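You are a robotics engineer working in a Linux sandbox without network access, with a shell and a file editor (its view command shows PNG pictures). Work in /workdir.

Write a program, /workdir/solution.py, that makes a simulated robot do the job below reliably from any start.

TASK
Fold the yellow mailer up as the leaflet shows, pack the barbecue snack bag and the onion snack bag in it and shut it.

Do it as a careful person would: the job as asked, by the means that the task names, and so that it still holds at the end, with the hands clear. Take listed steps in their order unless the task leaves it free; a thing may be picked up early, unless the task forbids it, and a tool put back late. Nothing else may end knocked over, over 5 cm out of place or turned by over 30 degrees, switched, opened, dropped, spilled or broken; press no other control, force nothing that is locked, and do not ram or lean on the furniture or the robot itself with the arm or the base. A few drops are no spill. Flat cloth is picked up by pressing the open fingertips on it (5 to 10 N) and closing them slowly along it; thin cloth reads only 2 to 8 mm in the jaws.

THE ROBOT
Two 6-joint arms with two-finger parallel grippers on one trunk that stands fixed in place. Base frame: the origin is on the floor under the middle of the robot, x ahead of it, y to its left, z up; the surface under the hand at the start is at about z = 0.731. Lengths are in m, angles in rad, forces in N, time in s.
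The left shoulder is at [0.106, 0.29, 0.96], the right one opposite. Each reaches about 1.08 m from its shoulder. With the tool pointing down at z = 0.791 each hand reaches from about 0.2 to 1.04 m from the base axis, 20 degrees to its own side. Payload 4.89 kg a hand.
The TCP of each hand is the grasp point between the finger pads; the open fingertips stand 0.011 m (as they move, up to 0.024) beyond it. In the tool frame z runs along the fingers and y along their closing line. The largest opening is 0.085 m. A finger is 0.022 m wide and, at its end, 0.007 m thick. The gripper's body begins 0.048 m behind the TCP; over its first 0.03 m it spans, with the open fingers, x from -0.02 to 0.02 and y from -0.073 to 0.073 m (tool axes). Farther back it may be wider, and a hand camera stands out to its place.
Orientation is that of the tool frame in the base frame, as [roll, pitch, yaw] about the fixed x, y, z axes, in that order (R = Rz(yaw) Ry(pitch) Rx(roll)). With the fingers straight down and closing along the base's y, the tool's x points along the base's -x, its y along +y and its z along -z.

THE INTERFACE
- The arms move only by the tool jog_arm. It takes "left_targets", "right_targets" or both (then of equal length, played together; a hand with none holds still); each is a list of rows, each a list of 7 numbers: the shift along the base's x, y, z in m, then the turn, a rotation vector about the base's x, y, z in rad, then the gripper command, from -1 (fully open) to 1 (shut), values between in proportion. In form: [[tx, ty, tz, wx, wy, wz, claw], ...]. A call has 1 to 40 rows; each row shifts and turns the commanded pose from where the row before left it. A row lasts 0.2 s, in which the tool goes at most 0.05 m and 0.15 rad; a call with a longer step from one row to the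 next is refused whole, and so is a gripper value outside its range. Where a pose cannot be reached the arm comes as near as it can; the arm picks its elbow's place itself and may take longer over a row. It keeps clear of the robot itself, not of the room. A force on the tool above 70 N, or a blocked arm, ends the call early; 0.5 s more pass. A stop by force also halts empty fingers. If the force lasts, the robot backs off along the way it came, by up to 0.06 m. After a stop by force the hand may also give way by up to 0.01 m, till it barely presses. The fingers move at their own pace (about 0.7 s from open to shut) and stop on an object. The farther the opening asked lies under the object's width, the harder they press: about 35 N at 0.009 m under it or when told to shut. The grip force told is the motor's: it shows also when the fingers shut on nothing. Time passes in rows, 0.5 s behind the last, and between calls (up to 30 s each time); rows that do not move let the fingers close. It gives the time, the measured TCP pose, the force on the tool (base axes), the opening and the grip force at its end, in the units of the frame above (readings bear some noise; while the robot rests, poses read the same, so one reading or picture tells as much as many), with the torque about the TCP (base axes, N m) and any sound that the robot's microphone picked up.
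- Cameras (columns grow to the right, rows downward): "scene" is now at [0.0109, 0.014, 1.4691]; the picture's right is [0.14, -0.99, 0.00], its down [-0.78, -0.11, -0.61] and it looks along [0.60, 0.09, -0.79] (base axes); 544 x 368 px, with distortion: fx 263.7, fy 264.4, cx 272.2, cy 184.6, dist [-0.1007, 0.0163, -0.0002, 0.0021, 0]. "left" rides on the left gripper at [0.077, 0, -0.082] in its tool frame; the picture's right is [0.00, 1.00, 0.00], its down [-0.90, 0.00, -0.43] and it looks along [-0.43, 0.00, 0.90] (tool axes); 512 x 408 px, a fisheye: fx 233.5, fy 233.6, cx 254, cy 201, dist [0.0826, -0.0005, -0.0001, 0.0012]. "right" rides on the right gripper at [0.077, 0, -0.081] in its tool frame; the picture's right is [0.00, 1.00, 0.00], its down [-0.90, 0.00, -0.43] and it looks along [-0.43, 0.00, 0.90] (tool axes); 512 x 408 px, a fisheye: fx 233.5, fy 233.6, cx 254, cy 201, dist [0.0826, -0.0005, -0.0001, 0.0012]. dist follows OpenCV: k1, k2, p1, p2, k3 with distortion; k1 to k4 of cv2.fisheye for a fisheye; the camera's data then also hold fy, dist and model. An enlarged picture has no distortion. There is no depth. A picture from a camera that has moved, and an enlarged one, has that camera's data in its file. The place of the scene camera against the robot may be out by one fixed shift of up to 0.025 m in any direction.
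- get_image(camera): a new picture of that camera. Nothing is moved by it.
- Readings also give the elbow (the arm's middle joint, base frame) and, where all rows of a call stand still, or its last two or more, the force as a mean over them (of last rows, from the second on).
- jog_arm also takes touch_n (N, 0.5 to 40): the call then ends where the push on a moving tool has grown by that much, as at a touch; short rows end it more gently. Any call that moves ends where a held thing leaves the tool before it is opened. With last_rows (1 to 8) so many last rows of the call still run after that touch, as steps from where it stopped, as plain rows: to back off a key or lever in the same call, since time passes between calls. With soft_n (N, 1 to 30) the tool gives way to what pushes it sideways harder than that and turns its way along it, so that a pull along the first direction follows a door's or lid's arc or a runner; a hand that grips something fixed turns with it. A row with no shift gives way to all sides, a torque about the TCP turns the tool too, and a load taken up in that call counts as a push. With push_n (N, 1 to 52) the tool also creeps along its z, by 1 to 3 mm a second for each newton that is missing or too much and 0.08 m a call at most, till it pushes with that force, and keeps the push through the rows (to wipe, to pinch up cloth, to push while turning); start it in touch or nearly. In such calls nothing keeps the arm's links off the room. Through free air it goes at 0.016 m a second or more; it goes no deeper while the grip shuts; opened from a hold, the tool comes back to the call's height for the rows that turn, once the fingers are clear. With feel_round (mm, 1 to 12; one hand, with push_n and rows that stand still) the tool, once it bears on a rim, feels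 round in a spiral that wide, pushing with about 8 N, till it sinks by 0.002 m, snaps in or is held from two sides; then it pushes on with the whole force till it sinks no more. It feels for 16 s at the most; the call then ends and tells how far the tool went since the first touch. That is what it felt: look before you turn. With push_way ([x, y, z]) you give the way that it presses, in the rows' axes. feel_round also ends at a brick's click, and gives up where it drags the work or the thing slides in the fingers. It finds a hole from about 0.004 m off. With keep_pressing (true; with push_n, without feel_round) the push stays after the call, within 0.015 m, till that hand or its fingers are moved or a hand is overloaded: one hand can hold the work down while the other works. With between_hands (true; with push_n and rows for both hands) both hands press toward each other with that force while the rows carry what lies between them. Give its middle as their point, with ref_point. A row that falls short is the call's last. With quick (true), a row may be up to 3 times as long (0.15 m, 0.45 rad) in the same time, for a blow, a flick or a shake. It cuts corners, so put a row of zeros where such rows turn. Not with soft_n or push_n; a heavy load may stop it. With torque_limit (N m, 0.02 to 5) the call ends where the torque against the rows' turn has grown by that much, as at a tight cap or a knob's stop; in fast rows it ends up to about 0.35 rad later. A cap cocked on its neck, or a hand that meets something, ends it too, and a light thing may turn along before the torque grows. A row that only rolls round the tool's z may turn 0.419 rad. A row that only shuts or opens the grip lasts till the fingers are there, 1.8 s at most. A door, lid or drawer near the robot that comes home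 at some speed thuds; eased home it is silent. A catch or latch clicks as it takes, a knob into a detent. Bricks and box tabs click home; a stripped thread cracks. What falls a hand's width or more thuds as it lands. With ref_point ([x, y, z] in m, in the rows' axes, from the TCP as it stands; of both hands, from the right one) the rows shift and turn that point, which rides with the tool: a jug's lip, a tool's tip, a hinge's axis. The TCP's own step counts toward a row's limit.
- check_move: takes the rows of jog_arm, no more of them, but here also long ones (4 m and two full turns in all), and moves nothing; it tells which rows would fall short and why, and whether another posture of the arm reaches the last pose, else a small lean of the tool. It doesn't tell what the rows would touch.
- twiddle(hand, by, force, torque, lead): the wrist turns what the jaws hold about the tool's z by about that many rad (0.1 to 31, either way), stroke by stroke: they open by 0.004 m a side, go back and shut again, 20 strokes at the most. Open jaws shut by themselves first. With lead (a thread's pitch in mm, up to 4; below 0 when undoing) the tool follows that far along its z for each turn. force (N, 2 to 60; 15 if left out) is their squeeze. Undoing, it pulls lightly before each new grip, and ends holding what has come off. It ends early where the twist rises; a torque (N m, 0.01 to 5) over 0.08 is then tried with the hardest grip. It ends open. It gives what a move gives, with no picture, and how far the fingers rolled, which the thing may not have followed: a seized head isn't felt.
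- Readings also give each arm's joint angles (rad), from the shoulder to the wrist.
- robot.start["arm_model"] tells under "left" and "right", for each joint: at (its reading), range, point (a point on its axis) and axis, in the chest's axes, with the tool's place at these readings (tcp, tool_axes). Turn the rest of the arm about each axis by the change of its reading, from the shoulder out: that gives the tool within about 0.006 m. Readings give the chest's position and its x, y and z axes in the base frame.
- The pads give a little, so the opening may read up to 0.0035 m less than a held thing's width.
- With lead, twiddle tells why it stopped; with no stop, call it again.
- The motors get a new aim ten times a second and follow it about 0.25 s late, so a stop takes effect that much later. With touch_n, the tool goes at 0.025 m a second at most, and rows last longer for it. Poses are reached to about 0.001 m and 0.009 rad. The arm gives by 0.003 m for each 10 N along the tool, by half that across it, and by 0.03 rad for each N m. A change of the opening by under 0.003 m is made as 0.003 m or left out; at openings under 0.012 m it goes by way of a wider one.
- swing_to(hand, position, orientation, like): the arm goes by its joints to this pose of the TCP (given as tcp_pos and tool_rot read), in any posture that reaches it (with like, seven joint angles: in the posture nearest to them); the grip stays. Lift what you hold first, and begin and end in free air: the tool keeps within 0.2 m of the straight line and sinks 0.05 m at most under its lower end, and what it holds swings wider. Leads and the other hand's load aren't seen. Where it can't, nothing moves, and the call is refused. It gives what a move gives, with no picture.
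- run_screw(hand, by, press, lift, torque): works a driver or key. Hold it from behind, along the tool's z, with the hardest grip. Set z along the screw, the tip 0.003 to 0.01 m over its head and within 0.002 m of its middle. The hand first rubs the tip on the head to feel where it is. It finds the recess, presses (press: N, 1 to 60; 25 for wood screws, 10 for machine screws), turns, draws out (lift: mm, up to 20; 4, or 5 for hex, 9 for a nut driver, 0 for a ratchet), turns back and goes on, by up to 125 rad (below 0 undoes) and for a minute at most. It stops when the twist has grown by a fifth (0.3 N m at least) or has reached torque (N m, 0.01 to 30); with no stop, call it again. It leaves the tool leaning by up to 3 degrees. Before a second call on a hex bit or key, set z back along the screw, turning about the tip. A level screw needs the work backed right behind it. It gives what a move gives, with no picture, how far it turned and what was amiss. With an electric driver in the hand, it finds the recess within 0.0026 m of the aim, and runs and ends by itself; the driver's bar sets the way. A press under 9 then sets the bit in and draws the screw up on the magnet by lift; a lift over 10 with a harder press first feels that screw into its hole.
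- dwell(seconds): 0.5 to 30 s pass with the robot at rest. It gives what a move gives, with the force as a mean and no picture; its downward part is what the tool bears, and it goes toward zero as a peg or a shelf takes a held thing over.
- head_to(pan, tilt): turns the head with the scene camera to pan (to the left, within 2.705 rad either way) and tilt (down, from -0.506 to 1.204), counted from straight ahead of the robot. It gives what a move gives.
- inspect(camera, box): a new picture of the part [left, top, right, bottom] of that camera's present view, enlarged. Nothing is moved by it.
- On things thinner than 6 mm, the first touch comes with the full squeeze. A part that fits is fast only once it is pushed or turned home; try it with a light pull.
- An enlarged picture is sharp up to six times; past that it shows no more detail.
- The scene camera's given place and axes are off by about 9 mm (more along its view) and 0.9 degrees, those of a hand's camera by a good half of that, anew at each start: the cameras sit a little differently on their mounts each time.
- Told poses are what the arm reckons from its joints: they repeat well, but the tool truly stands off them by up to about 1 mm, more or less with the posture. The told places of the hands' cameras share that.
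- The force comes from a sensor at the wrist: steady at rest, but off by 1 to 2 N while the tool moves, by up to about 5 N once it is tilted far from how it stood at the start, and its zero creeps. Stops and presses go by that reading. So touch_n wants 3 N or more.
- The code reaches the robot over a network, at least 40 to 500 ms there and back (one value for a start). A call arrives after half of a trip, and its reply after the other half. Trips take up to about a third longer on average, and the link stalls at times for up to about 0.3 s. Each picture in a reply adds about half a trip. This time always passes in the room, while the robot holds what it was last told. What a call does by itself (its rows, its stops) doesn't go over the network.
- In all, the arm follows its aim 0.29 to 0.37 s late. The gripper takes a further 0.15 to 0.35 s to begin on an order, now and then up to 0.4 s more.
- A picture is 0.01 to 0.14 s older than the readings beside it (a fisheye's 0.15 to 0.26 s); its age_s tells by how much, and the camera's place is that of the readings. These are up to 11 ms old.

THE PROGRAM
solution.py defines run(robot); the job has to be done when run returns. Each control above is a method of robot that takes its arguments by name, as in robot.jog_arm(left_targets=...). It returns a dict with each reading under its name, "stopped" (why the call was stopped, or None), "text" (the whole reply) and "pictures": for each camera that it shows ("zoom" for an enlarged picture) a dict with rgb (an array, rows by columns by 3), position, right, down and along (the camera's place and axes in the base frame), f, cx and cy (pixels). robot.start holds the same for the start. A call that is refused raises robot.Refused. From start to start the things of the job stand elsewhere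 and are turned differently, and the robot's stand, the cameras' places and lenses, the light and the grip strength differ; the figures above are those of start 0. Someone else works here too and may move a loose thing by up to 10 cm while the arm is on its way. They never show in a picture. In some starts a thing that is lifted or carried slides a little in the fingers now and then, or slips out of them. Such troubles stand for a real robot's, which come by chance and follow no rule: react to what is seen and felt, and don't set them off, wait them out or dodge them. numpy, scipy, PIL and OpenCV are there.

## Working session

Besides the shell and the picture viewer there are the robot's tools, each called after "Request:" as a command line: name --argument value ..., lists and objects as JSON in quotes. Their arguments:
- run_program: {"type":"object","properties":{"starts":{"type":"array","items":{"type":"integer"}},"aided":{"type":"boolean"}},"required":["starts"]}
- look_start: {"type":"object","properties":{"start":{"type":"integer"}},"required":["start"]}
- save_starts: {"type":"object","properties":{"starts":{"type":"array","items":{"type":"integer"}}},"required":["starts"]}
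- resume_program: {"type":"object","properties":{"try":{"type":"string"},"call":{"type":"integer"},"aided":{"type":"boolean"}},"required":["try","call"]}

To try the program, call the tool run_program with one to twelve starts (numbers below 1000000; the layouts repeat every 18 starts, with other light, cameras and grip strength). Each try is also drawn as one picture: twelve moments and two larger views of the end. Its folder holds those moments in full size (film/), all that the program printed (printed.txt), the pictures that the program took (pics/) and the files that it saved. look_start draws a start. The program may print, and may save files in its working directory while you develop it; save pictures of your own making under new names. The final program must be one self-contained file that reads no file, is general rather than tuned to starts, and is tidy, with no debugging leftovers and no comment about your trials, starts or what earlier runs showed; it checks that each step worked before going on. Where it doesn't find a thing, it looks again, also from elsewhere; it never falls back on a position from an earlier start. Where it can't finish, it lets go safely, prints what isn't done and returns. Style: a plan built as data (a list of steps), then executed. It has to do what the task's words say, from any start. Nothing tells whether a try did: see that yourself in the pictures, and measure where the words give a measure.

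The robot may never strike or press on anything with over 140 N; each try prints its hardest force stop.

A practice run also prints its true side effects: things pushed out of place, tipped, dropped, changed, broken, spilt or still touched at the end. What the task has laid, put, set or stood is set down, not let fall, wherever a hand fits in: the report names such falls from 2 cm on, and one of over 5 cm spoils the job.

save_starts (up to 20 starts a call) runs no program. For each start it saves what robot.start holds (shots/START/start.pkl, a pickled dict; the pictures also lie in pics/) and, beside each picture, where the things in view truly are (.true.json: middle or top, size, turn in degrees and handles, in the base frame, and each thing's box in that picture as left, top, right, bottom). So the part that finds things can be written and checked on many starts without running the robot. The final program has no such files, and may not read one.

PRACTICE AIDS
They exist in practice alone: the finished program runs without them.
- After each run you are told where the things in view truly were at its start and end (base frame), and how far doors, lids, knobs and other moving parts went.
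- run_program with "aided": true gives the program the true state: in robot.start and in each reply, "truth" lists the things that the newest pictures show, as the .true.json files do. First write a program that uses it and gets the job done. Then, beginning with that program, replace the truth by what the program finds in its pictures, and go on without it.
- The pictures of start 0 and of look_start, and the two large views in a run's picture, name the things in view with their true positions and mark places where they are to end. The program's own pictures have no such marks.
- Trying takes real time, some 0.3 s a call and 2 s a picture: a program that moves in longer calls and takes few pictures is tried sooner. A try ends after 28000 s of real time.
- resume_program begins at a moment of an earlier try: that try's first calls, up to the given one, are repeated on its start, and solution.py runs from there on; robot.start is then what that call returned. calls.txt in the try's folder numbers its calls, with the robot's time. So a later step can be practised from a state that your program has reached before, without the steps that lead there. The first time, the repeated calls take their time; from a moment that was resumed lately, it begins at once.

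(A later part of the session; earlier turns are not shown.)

Request:
run_program --starts '[232,233,234,235,236,237,238,239,240,241,242,243]'

```text
start 232: the program ran to its end; ended at 776 s after 381 calls; force stops 0; side effects: none; picture: runs/094_start232/film.png
truly, at the start (base frame, m): yellow mailer middle [0.621, 0.063, 0.732], turned -23.0 degrees; barbecue snack bag middle [0.639, -0.293, 0.798], turned -58.0 degrees; yellow mailer inside top [0.623, 0.066, 0.733], turned -23.0 degrees; onion snack bag middle [0.695, -0.258, 0.798], turned -58.0 degrees; wooden bag holder middle [0.667, -0.275, 0.755], turned -58.0 degrees; yellow mailer lid middle [0.693, 0.231, 0.732], turned to 0.0 degrees (shut 90.0, open 0.0); yellow mailer back wall middle [0.657, 0.148, 0.732], turned to -0.0 degrees (shut 90.0, open 0.0); yellow mailer left lid wing middle [0.596, 0.272, 0.732], turned to 0.0 degrees (shut 90.0, open 0.0); yellow mailer left back ear middle [0.557, 0.188, 0.732], turned to 0.0 degrees (shut 90.0, open 0.0); yellow mailer tuck flap middle [0.727, 0.312, 0.732], turned to -0.0 degrees (shut 90.0, open 0.0); yellow mailer right lid wing middle [0.789, 0.191, 0.732], turned to 0.0 degrees (shut 90.0, open 0.0); yellow mailer right back ear middle [0.756, 0.104, 0.732], turned to 0.0 degrees (shut 90.0, open 0.0); yellow mailer left outer wall middle [0.509, 0.11, 0.732], turned to -0.0 degrees (shut 90.0, open 0.0); bag spout middle [0.797, -0.432, 0.764], turned -90.0 degrees; yellow mailer left wall top middle [0.474, 0.125, 0.732], turned to -0.0 degrees (shut 90.0, open 0.0); yellow mailer right outer wall middle [0.734, 0.015, 0.732], turned to -0.0 degrees (shut 90.0, open 0.0)
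truly, at the end (base frame, m): yellow mailer middle [0.595, 0.235, 0.732], turned -107.0 degrees; yellow mailer left wall top middle [0.619, 0.316, 0.804], turned to 89.1 degrees (shut 90.0, open 0.0); wooden bag holder middle [0.667, -0.275, 0.755], turned -58.0 degrees; yellow mailer left front ear middle [0.589, 0.325, 0.767], turned to 89.5 degrees (shut 90.0, open 0.0); yellow mailer left outer wall middle [0.62, 0.318, 0.769], turned to 89.6 degrees (shut 90.0, open 0.0); yellow mailer left lid wing middle [0.618, 0.31, 0.775], turned to 89.2 degrees (shut 90.0, open 0.0); yellow mailer left inner wall middle [0.618, 0.313, 0.769], turned to 90.3 degrees (shut 90.0, open 0.0); yellow mailer right wall top middle [0.571, 0.155, 0.804], turned to 88.4 degrees (shut 90.0, open 0.0); yellow mailer lid middle [0.595, 0.236, 0.802], turned to 91.1 degrees (shut 90.0, open 0.0); yellow mailer front wall middle [0.541, 0.252, 0.768], turned to 89.3 degrees (shut 90.0, open 0.0); yellow mailer tuck flap middle [0.543, 0.251, 0.767], turned to 88.6 degrees (shut 90.0, open 0.0); yellow mailer right outer wall middle [0.57, 0.153, 0.769], turned to 89.6 degrees (shut 90.0, open 0.0); yellow mailer right lid wing middle [0.573, 0.161, 0.775], turned to 89.3 degrees (shut 90.0, open 0.0); yellow mailer right inner wall middle [0.572, 0.158, 0.769], turned to 91.0 degrees (shut 90.0, open 0.0); yellow mailer right front ear middle [0.541, 0.164, 0.767], turned to 89.5 degrees (shut 90.0, open 0.0); yellow mailer back wall middle [0.648, 0.22, 0.768], turned to 91.1 degrees (shut 90.0, open 0.0)
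truly, parts that move: yellow mailer lid turns from 90 (shut) to 0 (open) degrees: 0 at the start, 0 to 91.1 on the way, 91.1 at the end; yellow mailer back wall turns from 90 (shut) to 0 (open) degrees: -0 at the start, -0 to 146.5 on the way, 91.1 at the end; yellow mailer left lid wing turns from 90 (shut) to 0 (open) degrees: 0 at the start, -0.1 to 161.5 on the way, 89.2 at the end; yellow mailer left back ear turns from 90 (shut) to 0 (open) degrees: 0 at the start, -12.1 to 152.4 on the way, 89.5 at the end; yellow mailer tuck flap turns from 90 (shut) to 0 (open) degrees: -0 at the start, -0 to 113.9 on the way, 88.6 at the end; yellow mailer right lid wing turns from 90 (shut) to 0 (open) degrees: 0 at the start, -0.1 to 154.7 on the way, 89.3 at the end; yellow mailer right back ear turns from 90 (shut) to 0 (open) degrees: 0 at the start, -12.1 to 152.3 on the way, 89.5 at the end; yellow mailer left outer wall turns from 90 (shut) to 0 (open) degrees: -0 at the start, -0 to 90.3 on the way, 89.6 at the end
The mailer is folded up, packed and shut.

start 233: the program ran to its end; ended at 767 s after 372 calls; force stops 0; side effects: none; picture: runs/094_start233/film.png
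truly, at the start (base frame, m): yellow mailer middle [0.522, 0.227, 0.735], turned -92.0 degrees; barbecue snack bag middle [0.494, -0.138, 0.801], turned -59.0 degrees; yellow mailer inside top [0.526, 0.227, 0.736], turned -92.0 degrees; onion snack bag middle [0.551, -0.105, 0.801], turned -59.0 degrees; wooden bag holder middle [0.522, -0.122, 0.758], turned -59.0 degrees; yellow mailer left back ear middle [0.616, 0.333, 0.735], turned to 0.0 degrees (shut 90.0, open 0.0); yellow mailer left lid wing middle [0.709, 0.326, 0.735], turned to 0.0 degrees (shut 90.0, open 0.0); yellow mailer right inner wall middle [0.515, 0.029, 0.735], turned to 0.0 degrees (shut 90.0, open 0.0); yellow mailer left outer wall middle [0.526, 0.349, 0.735], turned to -0.0 degrees (shut 90.0, open 0.0); yellow mailer left wall top middle [0.527, 0.388, 0.735], turned to 0.0 degrees (shut 90.0, open 0.0); yellow mailer back wall middle [0.614, 0.224, 0.735], turned to -0.0 degrees (shut 90.0, open 0.0); yellow mailer left inner wall middle [0.529, 0.425, 0.735], turned to 0.0 degrees (shut 90.0, open 0.0); yellow mailer right wall top middle [0.517, 0.067, 0.735], turned to 0.0 degrees (shut 90.0, open 0.0); yellow mailer lid middle [0.705, 0.221, 0.735], turned to -0.0 degrees (shut 90.0, open 0.0); yellow mailer right outer wall middle [0.518, 0.105, 0.735], turned to -0.0 degrees (shut 90.0, open 0.0); yellow mailer left front ear middle [0.435, 0.339, 0.735], turned to -0.0 degrees (shut 90.0, open 0.0)
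truly, at the end (base frame, m): wooden bag holder middle [0.522, -0.122, 0.758], turned -59.0 degrees; yellow mailer left wall top middle [0.548, 0.322, 0.808], turned to 89.3 degrees (shut 90.0, open 0.0); yellow mailer left front ear middle [0.519, 0.334, 0.77], turned to 89.5 degrees (shut 90.0, open 0.0); yellow mailer left lid wing middle [0.547, 0.317, 0.778], turned to 89.2 degrees (shut 90.0, open 0.0); yellow mailer left outer wall middle [0.549, 0.325, 0.772], turned to 89.6 degrees (shut 90.0, open 0.0); yellow mailer left inner wall middle [0.547, 0.32, 0.772], turned to 90.1 degrees (shut 90.0, open 0.0); yellow mailer right wall top middle [0.488, 0.166, 0.808], turned to 89.7 degrees (shut 90.0, open 0.0); yellow mailer front wall middle [0.466, 0.264, 0.771], turned to 89.3 degrees (shut 90.0, open 0.0); yellow mailer tuck flap middle [0.467, 0.264, 0.77], turned to 88.6 degrees (shut 90.0, open 0.0); yellow mailer right outer wall middle [0.487, 0.164, 0.772], turned to 89.6 degrees (shut 90.0, open 0.0); yellow mailer lid middle [0.518, 0.244, 0.805], turned to 91.1 degrees (shut 90.0, open 0.0); yellow mailer right lid wing middle [0.491, 0.171, 0.778], turned to 89.3 degrees (shut 90.0, open 0.0); yellow mailer right inner wall middle [0.489, 0.169, 0.772], turned to 89.8 degrees (shut 90.0, open 0.0); yellow mailer right front ear middle [0.459, 0.177, 0.77], turned to 89.5 degrees (shut 90.0, open 0.0); bag spout middle [0.722, -0.312, 0.767], turned -86.0 degrees; yellow mailer back wall middle [0.57, 0.224, 0.772], turned to 91.1 degrees (shut 90.0, open 0.0)
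truly, parts that move: yellow mailer left back ear turns from 90 (shut) to 0 (open) degrees: 0 at the start, -11.8 to 154.1 on the way, 89.5 at the end; yellow mailer left lid wing turns from 90 (shut) to 0 (open) degrees: 0 at the start, -0.3 to 158.7 on the way, 89.2 at the end; yellow mailer right inner wall turns from 90 (shut) to 0 (open) degrees: 0 at the start, 0 to 101.7 on the way, 89.8 at the end; yellow mailer left outer wall turns from 90 (shut) to 0 (open) degrees: -0 at the start, -0 to 90.3 on the way, 89.6 at the end; yellow mailer left wall top turns from 90 (shut) to 0 (open) degrees: 0 at the start, 0 to 104.1 on the way, 89.3 at the end; yellow mailer back wall turns from 90 (shut) to 0 (open) degrees: -0 at the start, -0 to 146.3 on the way, 91.1 at the end; yellow mailer left inner wall turns from 90 (shut) to 0 (open) degrees: 0 at the start, 0 to 106.3 on the way, 90.1 at the end; yellow mailer right wall top turns from 90 (shut) to 0 (open) degrees: 0 at the start, 0 to 103.3 on the way, 89.7 at the end
The mailer is folded up, packed and shut.

start 234: the program ran to its end; ended at 813 s after 397 calls; force stops 0; side effects: none; picture: runs/094_start234/film.png
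truly, at the start (base frame, m): yellow mailer middle [0.519, 0.26, 0.739], turned -25.0 degrees; barbecue snack bag middle [0.618, -0.052, 0.804], turned 11.0 degrees; yellow mailer inside top [0.521, 0.264, 0.74], turned -25.0 degrees; onion snack bag middle [0.605, 0.013, 0.804], turned 11.0 degrees; yellow mailer back wall middle [0.558, 0.344, 0.739], turned to -0.0 degrees (shut 90.0, open 0.0); yellow mailer lid middle [0.597, 0.426, 0.739], turned to 0.0 degrees (shut 90.0, open 0.0); yellow mailer left back ear middle [0.459, 0.388, 0.739], turned to 0.0 degrees (shut 90.0, open 0.0); yellow mailer left lid wing middle [0.502, 0.471, 0.739], turned to 0.0 degrees (shut 90.0, open 0.0); yellow mailer right back ear middle [0.656, 0.296, 0.739], turned to 0.0 degrees (shut 90.0, open 0.0); yellow mailer left outer wall middle [0.409, 0.312, 0.739], turned to -0.0 degrees (shut 90.0, open 0.0); yellow mailer tuck flap middle [0.634, 0.505, 0.739], turned to -0.0 degrees (shut 90.0, open 0.0); yellow mailer right lid wing middle [0.692, 0.382, 0.739], turned to 0.0 degrees (shut 90.0, open 0.0); yellow mailer left wall top middle [0.374, 0.328, 0.739], turned to -0.0 degrees (shut 90.0, open 0.0); yellow mailer right outer wall middle [0.63, 0.209, 0.739], turned to -0.0 degrees (shut 90.0, open 0.0); yellow mailer left inner wall middle [0.34, 0.344, 0.739], turned to -0.0 degrees (shut 90.0, open 0.0); yellow mailer front wall middle [0.481, 0.177, 0.739], turned to 0.0 degrees (shut 90.0, open 0.0)
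truly, at the end (base frame, m): yellow mailer middle [0.539, 0.276, 0.739], turned -102.0 degrees; wooden bag holder middle [0.611, -0.02, 0.762], turned 11.0 degrees; yellow mailer left wall top middle [0.556, 0.358, 0.811], turned to 89.2 degrees (shut 90.0, open 0.0); yellow mailer left outer wall middle [0.557, 0.36, 0.775], turned to 89.6 degrees (shut 90.0, open 0.0); yellow mailer left lid wing middle [0.556, 0.352, 0.781], turned to 89.2 degrees (shut 90.0, open 0.0); yellow mailer left inner wall middle [0.556, 0.355, 0.775], turned to 90.2 degrees (shut 90.0, open 0.0); bag spout middle [0.735, -0.199, 0.771], turned -86.0 degrees; yellow mailer right wall top middle [0.522, 0.194, 0.811], turned to 88.1 degrees (shut 90.0, open 0.0); yellow mailer front wall middle [0.484, 0.288, 0.774], turned to 89.3 degrees (shut 90.0, open 0.0); yellow mailer tuck flap middle [0.486, 0.287, 0.774], turned to 88.6 degrees (shut 90.0, open 0.0); yellow mailer lid middle [0.539, 0.276, 0.809], turned to 91.1 degrees (shut 90.0, open 0.0); yellow mailer right outer wall middle [0.521, 0.192, 0.775], turned to 89.6 degrees (shut 90.0, open 0.0); yellow mailer right lid wing middle [0.524, 0.2, 0.781], turned to 89.2 degrees (shut 90.0, open 0.0); yellow mailer right inner wall middle [0.522, 0.197, 0.775], turned to 91.4 degrees (shut 90.0, open 0.0); yellow mailer right front ear middle [0.491, 0.201, 0.773], turned to 89.5 degrees (shut 90.0, open 0.0); spacer sleeve middle [0.795, -0.265, 0.805], turned -86.0 degrees
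truly, parts that move: yellow mailer back wall turns from 90 (shut) to 0 (open) degrees: -0 at the start, -0 to 146.2 on the way, 91.1 at the end; yellow mailer lid turns from 90 (shut) to 0 (open) degrees: 0 at the start, -1.2 to 91.1 on the way, 91.1 at the end; yellow mailer left back ear turns from 90 (shut) to 0 (open) degrees: 0 at the start, -11.4 to 152.7 on the way, 89.5 at the end; yellow mailer left lid wing turns from 90 (shut) to 0 (open) degrees: 0 at the start, -0.1 to 160.2 on the way, 89.2 at the end; yellow mailer right back ear turns from 90 (shut) to 0 (open) degrees: 0 at the start, -11.4 to 153.3 on the way, 89.5 at the end; yellow mailer left outer wall turns from 90 (shut) to 0 (open) degrees: -0 at the start, -0 to 90.3 on the way, 89.6 at the end; yellow mailer tuck flap turns from 90 (shut) to 0 (open) degrees: -0 at the start, -0 to 114.6 on the way, 88.6 at the end; yellow mailer right lid wing turns from 90 (shut) to 0 (open) degrees: 0 at the start, -0.5 to 153.1 on the way, 89.2 at the end
The mailer is folded up, packed and shut.

start 235: the program ran to its end; ended at 741 s after 377 calls; force stops 0; side effects: none; picture: runs/094_start235/film.png
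truly, at the start (base frame, m): yellow mailer middle [0.578, 0.194, 0.736], turned -92.0 degrees; barbecue snack bag middle [0.612, -0.114, 0.803], turned -38.0 degrees; yellow mailer inside top [0.582, 0.194, 0.737], turned -92.0 degrees; onion snack bag middle [0.652, -0.062, 0.803], turned -37.0 degrees; wooden bag holder middle [0.631, -0.088, 0.76], turned -38.0 degrees; bag spout middle [0.792, -0.236, 0.768], turned -86.0 degrees; yellow mailer right inner wall middle [0.57, -0.004, 0.736], turned to -0.0 degrees (shut 90.0, open 0.0); spacer sleeve middle [0.851, -0.302, 0.802], turned -86.0 degrees; yellow mailer left back ear middle [0.672, 0.299, 0.736], turned to 0.0 degrees (shut 90.0, open 0.0); yellow mailer left outer wall middle [0.582, 0.316, 0.736], turned to 0.0 degrees (shut 90.0, open 0.0); yellow mailer left wall top middle [0.584, 0.354, 0.736], turned to -0.0 degrees (shut 90.0, open 0.0); yellow mailer right wall top middle [0.571, 0.034, 0.736], turned to -0.0 degrees (shut 90.0, open 0.0); yellow mailer left inner wall middle [0.585, 0.392, 0.736], turned to -0.0 degrees (shut 90.0, open 0.0); yellow mailer back wall middle [0.67, 0.19, 0.736], turned to 0.0 degrees (shut 90.0, open 0.0); yellow mailer left lid wing middle [0.765, 0.291, 0.736], turned to -0.0 degrees (shut 90.0, open 0.0); yellow mailer right back ear middle [0.664, 0.082, 0.736], turned to 0.0 degrees (shut 90.0, open 0.0)
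truly, at the end (base frame, m): wooden bag holder middle [0.631, -0.087, 0.759], turned -38.0 degrees; yellow mailer left wall top middle [0.618, 0.319, 0.808], turned to 89.7 degrees (shut 90.0, open 0.0); yellow mailer left lid wing middle [0.616, 0.313, 0.778], turned to 89.2 degrees (shut 90.0, open 0.0); yellow mailer left outer wall middle [0.619, 0.321, 0.772], turned to 89.6 degrees (shut 90.0, open 0.0); yellow mailer left inner wall middle [0.617, 0.316, 0.772], turned to 89.8 degrees (shut 90.0, open 0.0); yellow mailer right wall top middle [0.553, 0.164, 0.808], turned to 88.5 degrees (shut 90.0, open 0.0); yellow mailer front wall middle [0.533, 0.264, 0.771], turned to 89.3 degrees (shut 90.0, open 0.0); bag spout middle [0.792, -0.236, 0.768], turned -86.0 degrees; yellow mailer tuck flap middle [0.535, 0.263, 0.771], turned to 88.6 degrees (shut 90.0, open 0.0); yellow mailer right outer wall middle [0.552, 0.162, 0.772], turned to 89.6 degrees (shut 90.0, open 0.0); yellow mailer right lid wing middle [0.555, 0.17, 0.778], turned to 89.2 degrees (shut 90.0, open 0.0); yellow mailer right inner wall middle [0.554, 0.167, 0.772], turned to 91.0 degrees (shut 90.0, open 0.0); yellow mailer lid middle [0.585, 0.242, 0.806], turned to 91.1 degrees (shut 90.0, open 0.0); yellow mailer right front ear middle [0.524, 0.177, 0.77], turned to 89.5 degrees (shut 90.0, open 0.0); spacer sleeve middle [0.851, -0.302, 0.802], turned -86.0 degrees; yellow mailer back wall middle [0.636, 0.22, 0.772], turned to 91.1 degrees (shut 90.0, open 0.0)
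truly, parts that move: yellow mailer right inner wall turns from 90 (shut) to 0 (open) degrees: -0 at the start, -0 to 105.7 on the way, 91 at the end; yellow mailer left back ear turns from 90 (shut) to 0 (open) degrees: 0 at the start, -12.6 to 155.6 on the way, 89.5 at the end; yellow mailer left outer wall turns from 90 (shut) to 0 (open) degrees: 0 at the start, 0 to 90.3 on the way, 89.6 at the end; yellow mailer left wall top turns from 90 (shut) to 0 (open) degrees: -0 at the start, -0 to 104 on the way, 89.7 at the end; yellow mailer right wall top turns from 90 (shut) to 0 (open) degrees: -0 at the start, -0 to 100.2 on the way, 88.5 at the end; yellow mailer left inner wall turns from 90 (shut) to 0 (open) degrees: -0 at the start, -0 to 105.5 on the way, 89.8 at the end; yellow mailer back wall turns from 90 (shut) to 0 (open) degrees: 0 at the start, 0 to 146.7 on the way, 91.1 at the end; yellow mailer left lid wing turns from 90 (shut) to 0 (open) degrees: -0 at the start, -0.1 to 159.7 on the way, 89.2 at the end
The mailer is folded up, packed and shut.

start 236: the program ran to its end; ended at 737 s after 362 calls; force stops 0; side effects: none; picture: runs/094_start236/film.png
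truly, at the start (base frame, m): yellow mailer middle [0.688, -0.054, 0.729], turned -110.0 degrees; barbecue snack bag middle [0.522, -0.384, 0.795], turned -105.0 degrees; yellow mailer inside top [0.692, -0.056, 0.73], turned -110.0 degrees; onion snack bag middle [0.586, -0.401, 0.795], turned -105.0 degrees; yellow mailer left front ear middle [0.642, 0.079, 0.729], turned to -0.0 degrees (shut 90.0, open 0.0); yellow mailer left outer wall middle [0.731, 0.06, 0.729], turned to -0.0 degrees (shut 90.0, open 0.0); yellow mailer front wall middle [0.603, -0.022, 0.729], turned to 0.0 degrees (shut 90.0, open 0.0); yellow mailer left wall top middle [0.744, 0.096, 0.729], turned to 0.0 degrees (shut 90.0, open 0.0); yellow mailer left inner wall middle [0.758, 0.131, 0.729], turned to 0.0 degrees (shut 90.0, open 0.0); bag spout middle [0.719, -0.613, 0.761], turned -104.0 degrees; yellow mailer left back ear middle [0.811, 0.016, 0.729], turned to 0.0 degrees (shut 90.0, open 0.0); wooden bag holder middle [0.554, -0.392, 0.752], turned -105.0 degrees; yellow mailer back wall middle [0.775, -0.086, 0.729], turned to -0.0 degrees (shut 90.0, open 0.0); yellow mailer right front ear middle [0.566, -0.124, 0.729], turned to -0.0 degrees (shut 90.0, open 0.0); spacer sleeve middle [0.756, -0.694, 0.796], turned -104.0 degrees; yellow mailer right outer wall middle [0.646, -0.168, 0.729], turned to -0.0 degrees (shut 90.0, open 0.0)
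truly, at the end (base frame, m): yellow mailer middle [0.665, 0.149, 0.729], turned -89.0 degrees; wooden bag holder middle [0.554, -0.392, 0.752], turned -105.0 degrees; yellow mailer left wall top middle [0.664, 0.233, 0.801], turned to 88.8 degrees (shut 90.0, open 0.0); yellow mailer left outer wall middle [0.664, 0.235, 0.766], turned to 89.6 degrees (shut 90.0, open 0.0); yellow mailer left lid wing middle [0.664, 0.227, 0.772], turned to 89.2 degrees (shut 90.0, open 0.0); yellow mailer left inner wall middle [0.664, 0.23, 0.766], turned to 90.6 degrees (shut 90.0, open 0.0); yellow mailer left front ear middle [0.632, 0.232, 0.764], turned to 89.5 degrees (shut 90.0, open 0.0); yellow mailer lid middle [0.665, 0.149, 0.799], turned to 91.1 degrees (shut 90.0, open 0.0); yellow mailer back wall middle [0.72, 0.15, 0.765], turned to 91.0 degrees (shut 90.0, open 0.0); yellow mailer tuck flap middle [0.61, 0.148, 0.764], turned to 88.6 degrees (shut 90.0, open 0.0); yellow mailer front wall middle [0.608, 0.148, 0.765], turned to 89.3 degrees (shut 90.0, open 0.0); yellow mailer right wall top middle [0.666, 0.065, 0.801], turned to 88.9 degrees (shut 90.0, open 0.0); yellow mailer right front ear middle [0.635, 0.065, 0.764], turned to 89.5 degrees (shut 90.0, open 0.0); yellow mailer right outer wall middle [0.666, 0.063, 0.766], turned to 89.6 degrees (shut 90.0, open 0.0); bag spout middle [0.719, -0.613, 0.761], turned -104.0 degrees; yellow mailer right lid wing middle [0.666, 0.071, 0.772], turned to 89.3 degrees (shut 90.0, open 0.0)
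truly, parts that move: yellow mailer left front ear turns from 90 (shut) to 0 (open) degrees: -0 at the start, -27.7 to 147.2 on the way, 89.5 at the end; yellow mailer left outer wall turns from 90 (shut) to 0 (open) degrees: -0 at the start, -0 to 90.3 on the way, 89.6 at the end; yellow mailer front wall turns from 90 (shut) to 0 (open) degrees: 0 at the start, 0 to 149.5 on the way, 89.3 at the end; yellow mailer left wall top turns from 90 (shut) to 0 (open) degrees: 0 at the start, 0 to 104.1 on the way, 88.8 at the end; yellow mailer left inner wall turns from 90 (shut) to 0 (open) degrees: 0 at the start, 0 to 103.8 on the way, 90.6 at the end; yellow mailer left back ear turns from 90 (shut) to 0 (open) degrees: 0 at the start, -10.4 to 152.3 on the way, 89.5 at the end; yellow mailer back wall turns from 90 (shut) to 0 (open) degrees: -0 at the start, -0 to 145.6 on the way, 91 at the end; yellow mailer right front ear turns from 90 (shut) to 0 (open) degrees: -0 at the start, -27.7 to 145.7 on the way, 89.5 at the end
The mailer is folded up, packed and shut.

start 237: the program ran to its end; ended at 741 s after 374 calls; force stops 0; side effects: none; picture: runs/094_start237/film.png
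truly, at the start (base frame, m): yellow mailer middle [0.582, 0.17, 0.736], turned -153.0 degrees; barbecue snack bag middle [0.436, -0.122, 0.802], turned -88.0 degrees; yellow mailer inside top [0.584, 0.166, 0.737], turned -153.0 degrees; onion snack bag middle [0.502, -0.12, 0.802], turned -88.0 degrees; wooden bag holder middle [0.469, -0.121, 0.759], turned -88.0 degrees; bag spout middle [0.615, -0.321, 0.768], turned -103.0 degrees; yellow mailer right lid wing middle [0.572, -0.041, 0.736], turned to 0.0 degrees (shut 90.0, open 0.0); yellow mailer left front ear middle [0.638, 0.3, 0.736], turned to -0.0 degrees (shut 90.0, open 0.0); yellow mailer tuck flap middle [0.705, -0.071, 0.736], turned to -0.0 degrees (shut 90.0, open 0.0); spacer sleeve middle [0.653, -0.401, 0.803], turned -103.0 degrees; yellow mailer right back ear middle [0.527, 0.04, 0.736], turned to 0.0 degrees (shut 90.0, open 0.0); yellow mailer front wall middle [0.541, 0.252, 0.736], turned to 0.0 degrees (shut 90.0, open 0.0); yellow mailer lid middle [0.666, 0.007, 0.736], turned to 0.0 degrees (shut 90.0, open 0.0); yellow mailer left outer wall middle [0.691, 0.226, 0.736], turned to -0.0 degrees (shut 90.0, open 0.0); yellow mailer left wall top middle [0.725, 0.243, 0.736], turned to 0.0 degrees (shut 90.0, open 0.0); yellow mailer left inner wall middle [0.759, 0.26, 0.736], turned to 0.0 degrees (shut 90.0, open 0.0)
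truly, at the end (base frame, m): yellow mailer middle [0.55, 0.267, 0.736], turned -105.0 degrees; yellow mailer left wall top middle [0.572, 0.348, 0.808], turned to 89.1 degrees (shut 90.0, open 0.0); wooden bag holder middle [0.469, -0.121, 0.759], turned -88.0 degrees; yellow mailer left front ear middle [0.542, 0.356, 0.771], turned to 89.5 degrees (shut 90.0, open 0.0); yellow mailer left outer wall middle [0.573, 0.35, 0.772], turned to 89.6 degrees (shut 90.0, open 0.0); yellow mailer left lid wing middle [0.571, 0.342, 0.779], turned to 89.2 degrees (shut 90.0, open 0.0); yellow mailer left inner wall middle [0.572, 0.345, 0.773], turned to 90.3 degrees (shut 90.0, open 0.0); bag spout middle [0.615, -0.321, 0.768], turned -103.0 degrees; yellow mailer lid middle [0.55, 0.267, 0.806], turned to 91.1 degrees (shut 90.0, open 0.0); yellow mailer front wall middle [0.496, 0.282, 0.772], turned to 89.3 degrees (shut 90.0, open 0.0); yellow mailer tuck flap middle [0.498, 0.281, 0.771], turned to 88.6 degrees (shut 90.0, open 0.0); spacer sleeve middle [0.653, -0.401, 0.803], turned -103.0 degrees; yellow mailer back wall middle [0.604, 0.252, 0.772], turned to 91.1 degrees (shut 90.0, open 0.0); ring arm middle [0.547, -0.508, 0.743], turned -13.0 degrees; yellow mailer right wall top middle [0.528, 0.186, 0.808], turned to 88.8 degrees (shut 90.0, open 0.0); yellow mailer right lid wing middle [0.53, 0.192, 0.779], turned to 89.3 degrees (shut 90.0, open 0.0)
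truly, parts that move: yellow mailer right lid wing turns from 90 (shut) to 0 (open) degrees: 0 at the start, -0.1 to 153.6 on the way, 89.3 at the end; yellow mailer left front ear turns from 90 (shut) to 0 (open) degrees: -0 at the start, -27.7 to 148.2 on the way, 89.5 at the end; yellow mailer tuck flap turns from 90 (shut) to 0 (open) degrees: -0 at the start, -0 to 115.5 on the way, 88.6 at the end; yellow mailer right back ear turns from 90 (shut) to 0 (open) degrees: 0 at the start, -13.5 to 149.7 on the way, 89.5 at the end; yellow mailer front wall turns from 90 (shut) to 0 (open) degrees: 0 at the start, 0 to 150.5 on the way, 89.3 at the end; yellow mailer lid turns from 90 (shut) to 0 (open) degrees: 0 at the start, 0 to 91.1 on the way, 91.1 at the end; yellow mailer left outer wall turns from 90 (shut) to 0 (open) degrees: -0 at the start, -0 to 90.3 on the way, 89.6 at the end; yellow mailer left wall top turns from 90 (shut) to 0 (open) degrees: 0 at the start, 0 to 104 on the way, 89.1 at the end
The mailer is folded up, packed and shut.

start 238: the program ran to its end; ended at 807 s after 379 calls; force stops 0; side effects: none; picture: runs/094_start238/film.png
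truly, at the start (base frame, m): yellow mailer middle [0.637, 0.327, 0.732], turned -80.0 degrees; barbecue snack bag middle [0.721, -0.083, 0.798], turned 37.0 degrees; yellow mailer inside top [0.641, 0.327, 0.733], turned -80.0 degrees; onion snack bag middle [0.682, -0.03, 0.798], turned 37.0 degrees; yellow mailer left outer wall middle [0.615, 0.447, 0.732], turned to -0.0 degrees (shut 90.0, open 0.0); yellow mailer left wall top middle [0.608, 0.484, 0.732], turned to 0.0 degrees (shut 90.0, open 0.0); yellow mailer left inner wall middle [0.601, 0.521, 0.732], turned to 0.0 degrees (shut 90.0, open 0.0); yellow mailer left front ear middle [0.528, 0.417, 0.732], turned to -0.0 degrees (shut 90.0, open 0.0); wooden bag holder middle [0.702, -0.056, 0.755], turned 37.0 degrees; yellow mailer left back ear middle [0.706, 0.449, 0.732], turned to 0.0 degrees (shut 90.0, open 0.0); yellow mailer front wall middle [0.547, 0.31, 0.732], turned to 0.0 degrees (shut 90.0, open 0.0); yellow mailer back wall middle [0.727, 0.343, 0.732], turned to -0.0 degrees (shut 90.0, open 0.0); yellow mailer left lid wing middle [0.798, 0.463, 0.732], turned to 0.0 degrees (shut 90.0, open 0.0); yellow mailer right inner wall middle [0.672, 0.132, 0.732], turned to 0.0 degrees (shut 90.0, open 0.0); yellow mailer lid middle [0.817, 0.359, 0.732], turned to 0.0 degrees (shut 90.0, open 0.0); yellow mailer right front ear middle [0.567, 0.204, 0.732], turned to -0.0 degrees (shut 90.0, open 0.0)
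truly, at the end (base frame, m): yellow mailer middle [0.614, 0.235, 0.732], turned -104.0 degrees; wooden bag holder middle [0.702, -0.056, 0.755], turned 37.0 degrees; yellow mailer right wall top middle [0.593, 0.154, 0.804], turned to 88.5 degrees (shut 90.0, open 0.0); yellow mailer right outer wall middle [0.592, 0.152, 0.768], turned to 89.6 degrees (shut 90.0, open 0.0); yellow mailer right lid wing middle [0.595, 0.16, 0.775], turned to 89.3 degrees (shut 90.0, open 0.0); yellow mailer right inner wall middle [0.594, 0.157, 0.769], turned to 91.0 degrees (shut 90.0, open 0.0); yellow mailer right front ear middle [0.563, 0.162, 0.767], turned to 89.5 degrees (shut 90.0, open 0.0); yellow mailer left wall top middle [0.634, 0.317, 0.804], turned to 89.2 degrees (shut 90.0, open 0.0); yellow mailer left front ear middle [0.604, 0.324, 0.767], turned to 89.5 degrees (shut 90.0, open 0.0); yellow mailer lid middle [0.613, 0.235, 0.802], turned to 91.1 degrees (shut 90.0, open 0.0); yellow mailer left outer wall middle [0.635, 0.319, 0.768], turned to 89.6 degrees (shut 90.0, open 0.0); yellow mailer left lid wing middle [0.633, 0.311, 0.775], turned to 89.2 degrees (shut 90.0, open 0.0); yellow mailer left inner wall middle [0.634, 0.314, 0.769], turned to 90.3 degrees (shut 90.0, open 0.0); yellow mailer back wall middle [0.667, 0.222, 0.768], turned to 91.0 degrees (shut 90.0, open 0.0); bag spout middle [0.892, -0.207, 0.764], turned -78.0 degrees; yellow mailer front wall middle [0.559, 0.249, 0.768], turned to 89.3 degrees (shut 90.0, open 0.0)
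truly, parts that move: yellow mailer left outer wall turns from 90 (shut) to 0 (open) degrees: -0 at the start, -0 to 90.3 on the way, 89.6 at the end; yellow mailer left wall top turns from 90 (shut) to 0 (open) degrees: 0 at the start, 0 to 104.1 on the way, 89.2 at the end; yellow mailer left inner wall turns from 90 (shut) to 0 (open) degrees: 0 at the start, 0 to 95.5 on the way, 90.3 at the end; yellow mailer left front ear turns from 90 (shut) to 0 (open) degrees: -0 at the start, -24.6 to 146.9 on the way, 89.5 at the end; yellow mailer left back ear turns from 90 (shut) to 0 (open) degrees: 0 at the start, -13.2 to 154.2 on the way, 89.5 at the end; yellow mailer front wall turns from 90 (shut) to 0 (open) degrees: 0 at the start, 0 to 148.3 on the way, 89.3 at the end; yellow mailer back wall turns from 90 (shut) to 0 (open) degrees: -0 at the start, -0 to 147 on the way, 91 at the end; yellow mailer left lid wing turns from 90 (shut) to 0 (open) degrees: 0 at the start, -0.1 to 157.6 on the way, 89.2 at the end
The mailer is folded up, packed and shut.

start 239: the program ran to its end; ended at 806 s after 385 calls; force stops 0; side effects: none; picture: runs/094_start239/film.png
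truly, at the start (base frame, m): yellow mailer middle [0.576, 0.213, 0.722], turned -23.0 degrees; barbecue snack bag middle [0.714, -0.084, 0.788], turned 5.0 degrees; yellow mailer inside top [0.578, 0.217, 0.723], turned -23.0 degrees; onion snack bag middle [0.708, -0.019, 0.788], turned 5.0 degrees; yellow mailer left lid wing middle [0.55, 0.423, 0.722], turned to 0.0 degrees (shut 90.0, open 0.0); yellow mailer left back ear middle [0.511, 0.338, 0.722], turned to 0.0 degrees (shut 90.0, open 0.0); yellow mailer lid middle [0.647, 0.382, 0.722], turned to 0.0 degrees (shut 90.0, open 0.0); yellow mailer back wall middle [0.612, 0.298, 0.722], turned to -0.0 degrees (shut 90.0, open 0.0); yellow mailer left outer wall middle [0.464, 0.26, 0.722], turned to -0.0 degrees (shut 90.0, open 0.0); yellow mailer left wall top middle [0.428, 0.275, 0.722], turned to -0.0 degrees (shut 90.0, open 0.0); yellow mailer left inner wall middle [0.393, 0.29, 0.722], turned to 0.0 degrees (shut 90.0, open 0.0); yellow mailer tuck flap middle [0.68, 0.463, 0.722], turned to -0.0 degrees (shut 90.0, open 0.0); wooden bag holder middle [0.711, -0.052, 0.745], turned 5.0 degrees; yellow mailer left front ear middle [0.441, 0.172, 0.722], turned to -0.0 degrees (shut 90.0, open 0.0); yellow mailer right lid wing middle [0.743, 0.342, 0.722], turned to 0.0 degrees (shut 90.0, open 0.0); yellow mailer right back ear middle [0.711, 0.255, 0.722], turned to 0.0 degrees (shut 90.0, open 0.0)
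truly, at the end (base frame, m): yellow mailer middle [0.575, 0.268, 0.722], turned -88.0 degrees; wooden bag holder middle [0.711, -0.052, 0.745], turned 5.0 degrees; yellow mailer right wall top middle [0.578, 0.184, 0.794], turned to 88.6 degrees (shut 90.0, open 0.0); yellow mailer left wall top middle [0.572, 0.351, 0.794], turned to 88.2 degrees (shut 90.0, open 0.0); yellow mailer left front ear middle [0.541, 0.35, 0.757], turned to 89.5 degrees (shut 90.0, open 0.0); yellow mailer right outer wall middle [0.578, 0.182, 0.758], turned to 89.6 degrees (shut 90.0, open 0.0); yellow mailer right front ear middle [0.546, 0.183, 0.757], turned to 89.5 degrees (shut 90.0, open 0.0); yellow mailer right lid wing middle [0.578, 0.19, 0.765], turned to 89.3 degrees (shut 90.0, open 0.0); yellow mailer right inner wall middle [0.578, 0.187, 0.759], turned to 90.9 degrees (shut 90.0, open 0.0); yellow mailer left outer wall middle [0.572, 0.354, 0.758], turned to 89.6 degrees (shut 90.0, open 0.0); yellow mailer left lid wing middle [0.573, 0.345, 0.765], turned to 89.2 degrees (shut 90.0, open 0.0); yellow mailer left inner wall middle [0.572, 0.348, 0.759], turned to 91.3 degrees (shut 90.0, open 0.0); yellow mailer lid middle [0.575, 0.268, 0.792], turned to 91.1 degrees (shut 90.0, open 0.0); yellow mailer front wall middle [0.519, 0.266, 0.758], turned to 89.3 degrees (shut 90.0, open 0.0); yellow mailer tuck flap middle [0.521, 0.266, 0.757], turned to 88.6 degrees (shut 90.0, open 0.0); bag spout middle [0.831, -0.185, 0.754], turned -79.0 degrees
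truly, parts that move: yellow mailer left lid wing turns from 90 (shut) to 0 (open) degrees: 0 at the start, -0.4 to 155.7 on the way, 89.2 at the end; yellow mailer left back ear turns from 90 (shut) to 0 (open) degrees: 0 at the start, -11.8 to 153.6 on the way, 89.5 at the end; yellow mailer lid turns from 90 (shut) to 0 (open) degrees: 0 at the start, -0.1 to 91.1 on the way, 91.1 at the end; yellow mailer back wall turns from 90 (shut) to 0 (open) degrees: -0 at the start, -0 to 146.3 on the way, 91 at the end; yellow mailer left outer wall turns from 90 (shut) to 0 (open) degrees: -0 at the start, -0 to 90.3 on the way, 89.6 at the end; yellow mailer left wall top turns from 90 (shut) to 0 (open) degrees: -0 at the start, -0 to 104.1 on the way, 88.2 at the end; yellow mailer left inner wall turns from 90 (shut) to 0 (open) degrees: 0 at the start, 0 to 105.9 on the way, 91.3 at the end; yellow mailer tuck flap turns from 90 (shut) to 0 (open) degrees: -0 at the start, -0 to 115.2 on the way, 88.6 at the end
The mailer is folded up, packed and shut.

start 240: the program ran to its end; ended at 846 s after 408 calls; force stops 0; side effects: none; picture: runs/094_start240/film.png
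truly, at the start (base frame, m): yellow mailer middle [0.712, 0.142, 0.723], turned -157.0 degrees; barbecue snack bag middle [0.683, -0.22, 0.789], turned 139.0 degrees; yellow mailer inside top [0.713, 0.138, 0.724], turned -157.0 degrees; onion snack bag middle [0.64, -0.27, 0.789], turned 139.0 degrees; wooden bag holder middle [0.662, -0.245, 0.746], turned 139.0 degrees; yellow mailer right lid wing middle [0.686, -0.068, 0.723], turned to 0.0 degrees (shut 90.0, open 0.0); yellow mailer front wall middle [0.676, 0.226, 0.723], turned to 0.0 degrees (shut 90.0, open 0.0); yellow mailer left front ear middle [0.777, 0.267, 0.723], turned to -0.0 degrees (shut 90.0, open 0.0); yellow mailer right front ear middle [0.577, 0.183, 0.723], turned to -0.0 degrees (shut 90.0, open 0.0); bag spout middle [0.824, -0.407, 0.755], turned -96.0 degrees; yellow mailer tuck flap middle [0.816, -0.108, 0.723], turned to -0.0 degrees (shut 90.0, open 0.0); yellow mailer left outer wall middle [0.824, 0.189, 0.723], turned to -0.0 degrees (shut 90.0, open 0.0); yellow mailer right outer wall middle [0.599, 0.094, 0.723], turned to -0.0 degrees (shut 90.0, open 0.0); yellow mailer right back ear middle [0.647, 0.016, 0.723], turned to 0.0 degrees (shut 90.0, open 0.0); yellow mailer left wall top middle [0.86, 0.203, 0.723], turned to 0.0 degrees (shut 90.0, open 0.0); yellow mailer back wall middle [0.747, 0.057, 0.723], turned to -0.0 degrees (shut 90.0, open 0.0)
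truly, at the end (base frame, m): yellow mailer middle [0.659, 0.055, 0.723], turned -112.0 degrees; wooden bag holder middle [0.662, -0.245, 0.746], turned 139.0 degrees; yellow mailer right wall top middle [0.628, -0.023, 0.796], turned to 88.1 degrees (shut 90.0, open 0.0); yellow mailer right outer wall middle [0.627, -0.025, 0.76], turned to 89.6 degrees (shut 90.0, open 0.0); yellow mailer right lid wing middle [0.63, -0.017, 0.766], turned to 89.3 degrees (shut 90.0, open 0.0); yellow mailer right inner wall middle [0.629, -0.02, 0.76], turned to 91.3 degrees (shut 90.0, open 0.0); yellow mailer left wall top middle [0.69, 0.133, 0.796], turned to 89.5 degrees (shut 90.0, open 0.0); yellow mailer right front ear middle [0.599, -0.011, 0.758], turned to 89.5 degrees (shut 90.0, open 0.0); yellow mailer left front ear middle [0.661, 0.144, 0.758], turned to 89.5 degrees (shut 90.0, open 0.0); yellow mailer left outer wall middle [0.691, 0.135, 0.76], turned to 89.6 degrees (shut 90.0, open 0.0); yellow mailer left lid wing middle [0.688, 0.127, 0.766], turned to 89.2 degrees (shut 90.0, open 0.0); yellow mailer left inner wall middle [0.689, 0.13, 0.76], turned to 90.0 degrees (shut 90.0, open 0.0); yellow mailer lid middle [0.659, 0.055, 0.793], turned to 91.1 degrees (shut 90.0, open 0.0); bag spout middle [0.824, -0.407, 0.755], turned -96.0 degrees; yellow mailer back wall middle [0.71, 0.035, 0.76], turned to 91.0 degrees (shut 90.0, open 0.0); yellow mailer front wall middle [0.607, 0.076, 0.759], turned to 89.3 degrees (shut 90.0, open 0.0)
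truly, parts that move: yellow mailer right lid wing turns from 90 (shut) to 0 (open) degrees: 0 at the start, -0.5 to 153.6 on the way, 89.3 at the end; yellow mailer front wall turns from 90 (shut) to 0 (open) degrees: 0 at the start, 0 to 147.6 on the way, 89.3 at the end; yellow mailer left front ear turns from 90 (shut) to 0 (open) degrees: -0 at the start, -22.5 to 150.3 on the way, 89.5 at the end; yellow mailer right front ear turns from 90 (shut) to 0 (open) degrees: -0 at the start, -22.5 to 146.3 on the way, 89.5 at the end; yellow mailer tuck flap turns from 90 (shut) to 0 (open) degrees: -0 at the start, -0 to 115.1 on the way, 88.6 at the end; yellow mailer left outer wall turns from 90 (shut) to 0 (open) degrees: -0 at the start, -0 to 90.3 on the way, 89.6 at the end; yellow mailer right outer wall turns from 90 (shut) to 0 (open) degrees: -0 at the start, -0 to 90.3 on the way, 89.6 at the end; yellow mailer right back ear turns from 90 (shut) to 0 (open) degrees: 0 at the start, -11.8 to 154 on the way, 89.5 at the end
The mailer is folded up, packed and shut.

start 241: the program ran to its end; ended at 713 s after 367 calls; force stops 0; side effects: none; picture: runs/094_start241/film.png
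truly, at the start (base frame, m): yellow mailer middle [0.51, 0.191, 0.726], turned -106.0 degrees; barbecue snack bag middle [0.51, -0.145, 0.791], turned 85.0 degrees; yellow mailer inside top [0.514, 0.19, 0.727], turned -106.0 degrees; onion snack bag middle [0.444, -0.14, 0.791], turned 85.0 degrees; yellow mailer left outer wall middle [0.544, 0.308, 0.726], turned to -0.0 degrees (shut 90.0, open 0.0); bag spout middle [0.672, -0.33, 0.758], turned -95.0 degrees; yellow mailer left wall top middle [0.555, 0.345, 0.726], turned to 0.0 degrees (shut 90.0, open 0.0); wooden bag holder middle [0.477, -0.143, 0.749], turned 85.0 degrees; yellow mailer left inner wall middle [0.566, 0.381, 0.726], turned to 0.0 degrees (shut 90.0, open 0.0); yellow mailer left back ear middle [0.627, 0.27, 0.726], turned to 0.0 degrees (shut 90.0, open 0.0); yellow mailer left front ear middle [0.454, 0.321, 0.726], turned to -0.0 degrees (shut 90.0, open 0.0); yellow mailer back wall middle [0.598, 0.165, 0.726], turned to -0.0 degrees (shut 90.0, open 0.0); yellow mailer front wall middle [0.422, 0.217, 0.726], turned to 0.0 degrees (shut 90.0, open 0.0); spacer sleeve middle [0.721, -0.405, 0.792], turned -95.0 degrees; yellow mailer left lid wing middle [0.715, 0.24, 0.726], turned to 0.0 degrees (shut 90.0, open 0.0); yellow mailer lid middle [0.685, 0.14, 0.726], turned to -0.0 degrees (shut 90.0, open 0.0)
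truly, at the end (base frame, m): wooden bag holder middle [0.477, -0.143, 0.749], turned 85.0 degrees; yellow mailer left wall top middle [0.56, 0.364, 0.798], turned to 88.7 degrees (shut 90.0, open 0.0); yellow mailer left outer wall middle [0.561, 0.366, 0.762], turned to 89.6 degrees (shut 90.0, open 0.0); yellow mailer left lid wing middle [0.559, 0.358, 0.768], turned to 89.2 degrees (shut 90.0, open 0.0); yellow mailer left inner wall middle [0.559, 0.361, 0.762], turned to 90.7 degrees (shut 90.0, open 0.0); bag spout middle [0.672, -0.33, 0.758], turned -95.0 degrees; yellow mailer lid middle [0.537, 0.283, 0.796], turned to 91.1 degrees (shut 90.0, open 0.0); yellow mailer front wall middle [0.483, 0.298, 0.761], turned to 89.3 degrees (shut 90.0, open 0.0); yellow mailer tuck flap middle [0.485, 0.298, 0.761], turned to 88.6 degrees (shut 90.0, open 0.0); yellow mailer back wall middle [0.591, 0.268, 0.762], turned to 91.1 degrees (shut 90.0, open 0.0); spacer sleeve middle [0.721, -0.405, 0.792], turned -95.0 degrees; yellow mailer right wall top middle [0.515, 0.202, 0.798], turned to 89.2 degrees (shut 90.0, open 0.0); yellow mailer right lid wing middle [0.517, 0.208, 0.768], turned to 89.3 degrees (shut 90.0, open 0.0); yellow mailer right front ear middle [0.485, 0.211, 0.76], turned to 89.5 degrees (shut 90.0, open 0.0); yellow mailer right inner wall middle [0.516, 0.205, 0.762], turned to 90.3 degrees (shut 90.0, open 0.0); yellow mailer right outer wall middle [0.515, 0.2, 0.762], turned to 89.6 degrees (shut 90.0, open 0.0)
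truly, parts that move: yellow mailer left outer wall turns from 90 (shut) to 0 (open) degrees: -0 at the start, -0 to 90.3 on the way, 89.6 at the end; yellow mailer left wall top turns from 90 (shut) to 0 (open) degrees: 0 at the start, 0 to 104 on the way, 88.7 at the end; yellow mailer left inner wall turns from 90 (shut) to 0 (open) degrees: 0 at the start, 0 to 106.1 on the way, 90.7 at the end; yellow mailer left back ear turns from 90 (shut) to 0 (open) degrees: 0 at the start, -12.9 to 153.8 on the way, 89.5 at the end; yellow mailer left front ear turns from 90 (shut) to 0 (open) degrees: -0 at the start, -27.7 to 147.8 on the way, 89.5 at the end; yellow mailer back wall turns from 90 (shut) to 0 (open) degrees: -0 at the start, -0 to 146.8 on the way, 91.1 at the end; yellow mailer front wall turns from 90 (shut) to 0 (open) degrees: 0 at the start, 0 to 150.3 on the way, 89.3 at the end; yellow mailer left lid wing turns from 90 (shut) to 0 (open) degrees: 0 at the start, -0.2 to 157.4 on the way, 89.2 at the end
The mailer is folded up, packed and shut.

start 242: the program ran to its end; ended at 799 s after 405 calls; force stops 0; side effects: none; picture: runs/094_start242/film.png
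truly, at the start (base frame, m): yellow mailer middle [0.79, 0.195, 0.722], turned -140.0 degrees; barbecue snack bag middle [0.678, -0.162, 0.788], turned 135.0 degrees; yellow mailer inside top [0.792, 0.192, 0.723], turned -140.0 degrees; onion snack bag middle [0.631, -0.209, 0.788], turned 135.0 degrees; wooden bag holder middle [0.655, -0.185, 0.745], turned 135.0 degrees; yellow mailer front wall middle [0.731, 0.265, 0.722], turned to 0.0 degrees (shut 90.0, open 0.0); yellow mailer left front ear middle [0.815, 0.333, 0.722], turned to -0.0 degrees (shut 90.0, open 0.0); yellow mailer right front ear middle [0.649, 0.194, 0.722], turned to -0.0 degrees (shut 90.0, open 0.0); bag spout middle [0.801, -0.422, 0.754], turned -100.0 degrees; yellow mailer left outer wall middle [0.883, 0.273, 0.722], turned to -0.0 degrees (shut 90.0, open 0.0); yellow mailer right outer wall middle [0.696, 0.116, 0.722], turned to -0.0 degrees (shut 90.0, open 0.0); yellow mailer left wall top middle [0.913, 0.298, 0.722], turned to 0.0 degrees (shut 90.0, open 0.0); yellow mailer right inner wall middle [0.638, 0.068, 0.722], turned to 0.0 degrees (shut 90.0, open 0.0); yellow mailer right lid wing middle [0.827, -0.013, 0.722], turned to 0.0 degrees (shut 90.0, open 0.0); yellow mailer right wall top middle [0.667, 0.092, 0.722], turned to 0.0 degrees (shut 90.0, open 0.0); yellow mailer left inner wall middle [0.942, 0.322, 0.722], turned to 0.0 degrees (shut 90.0, open 0.0)
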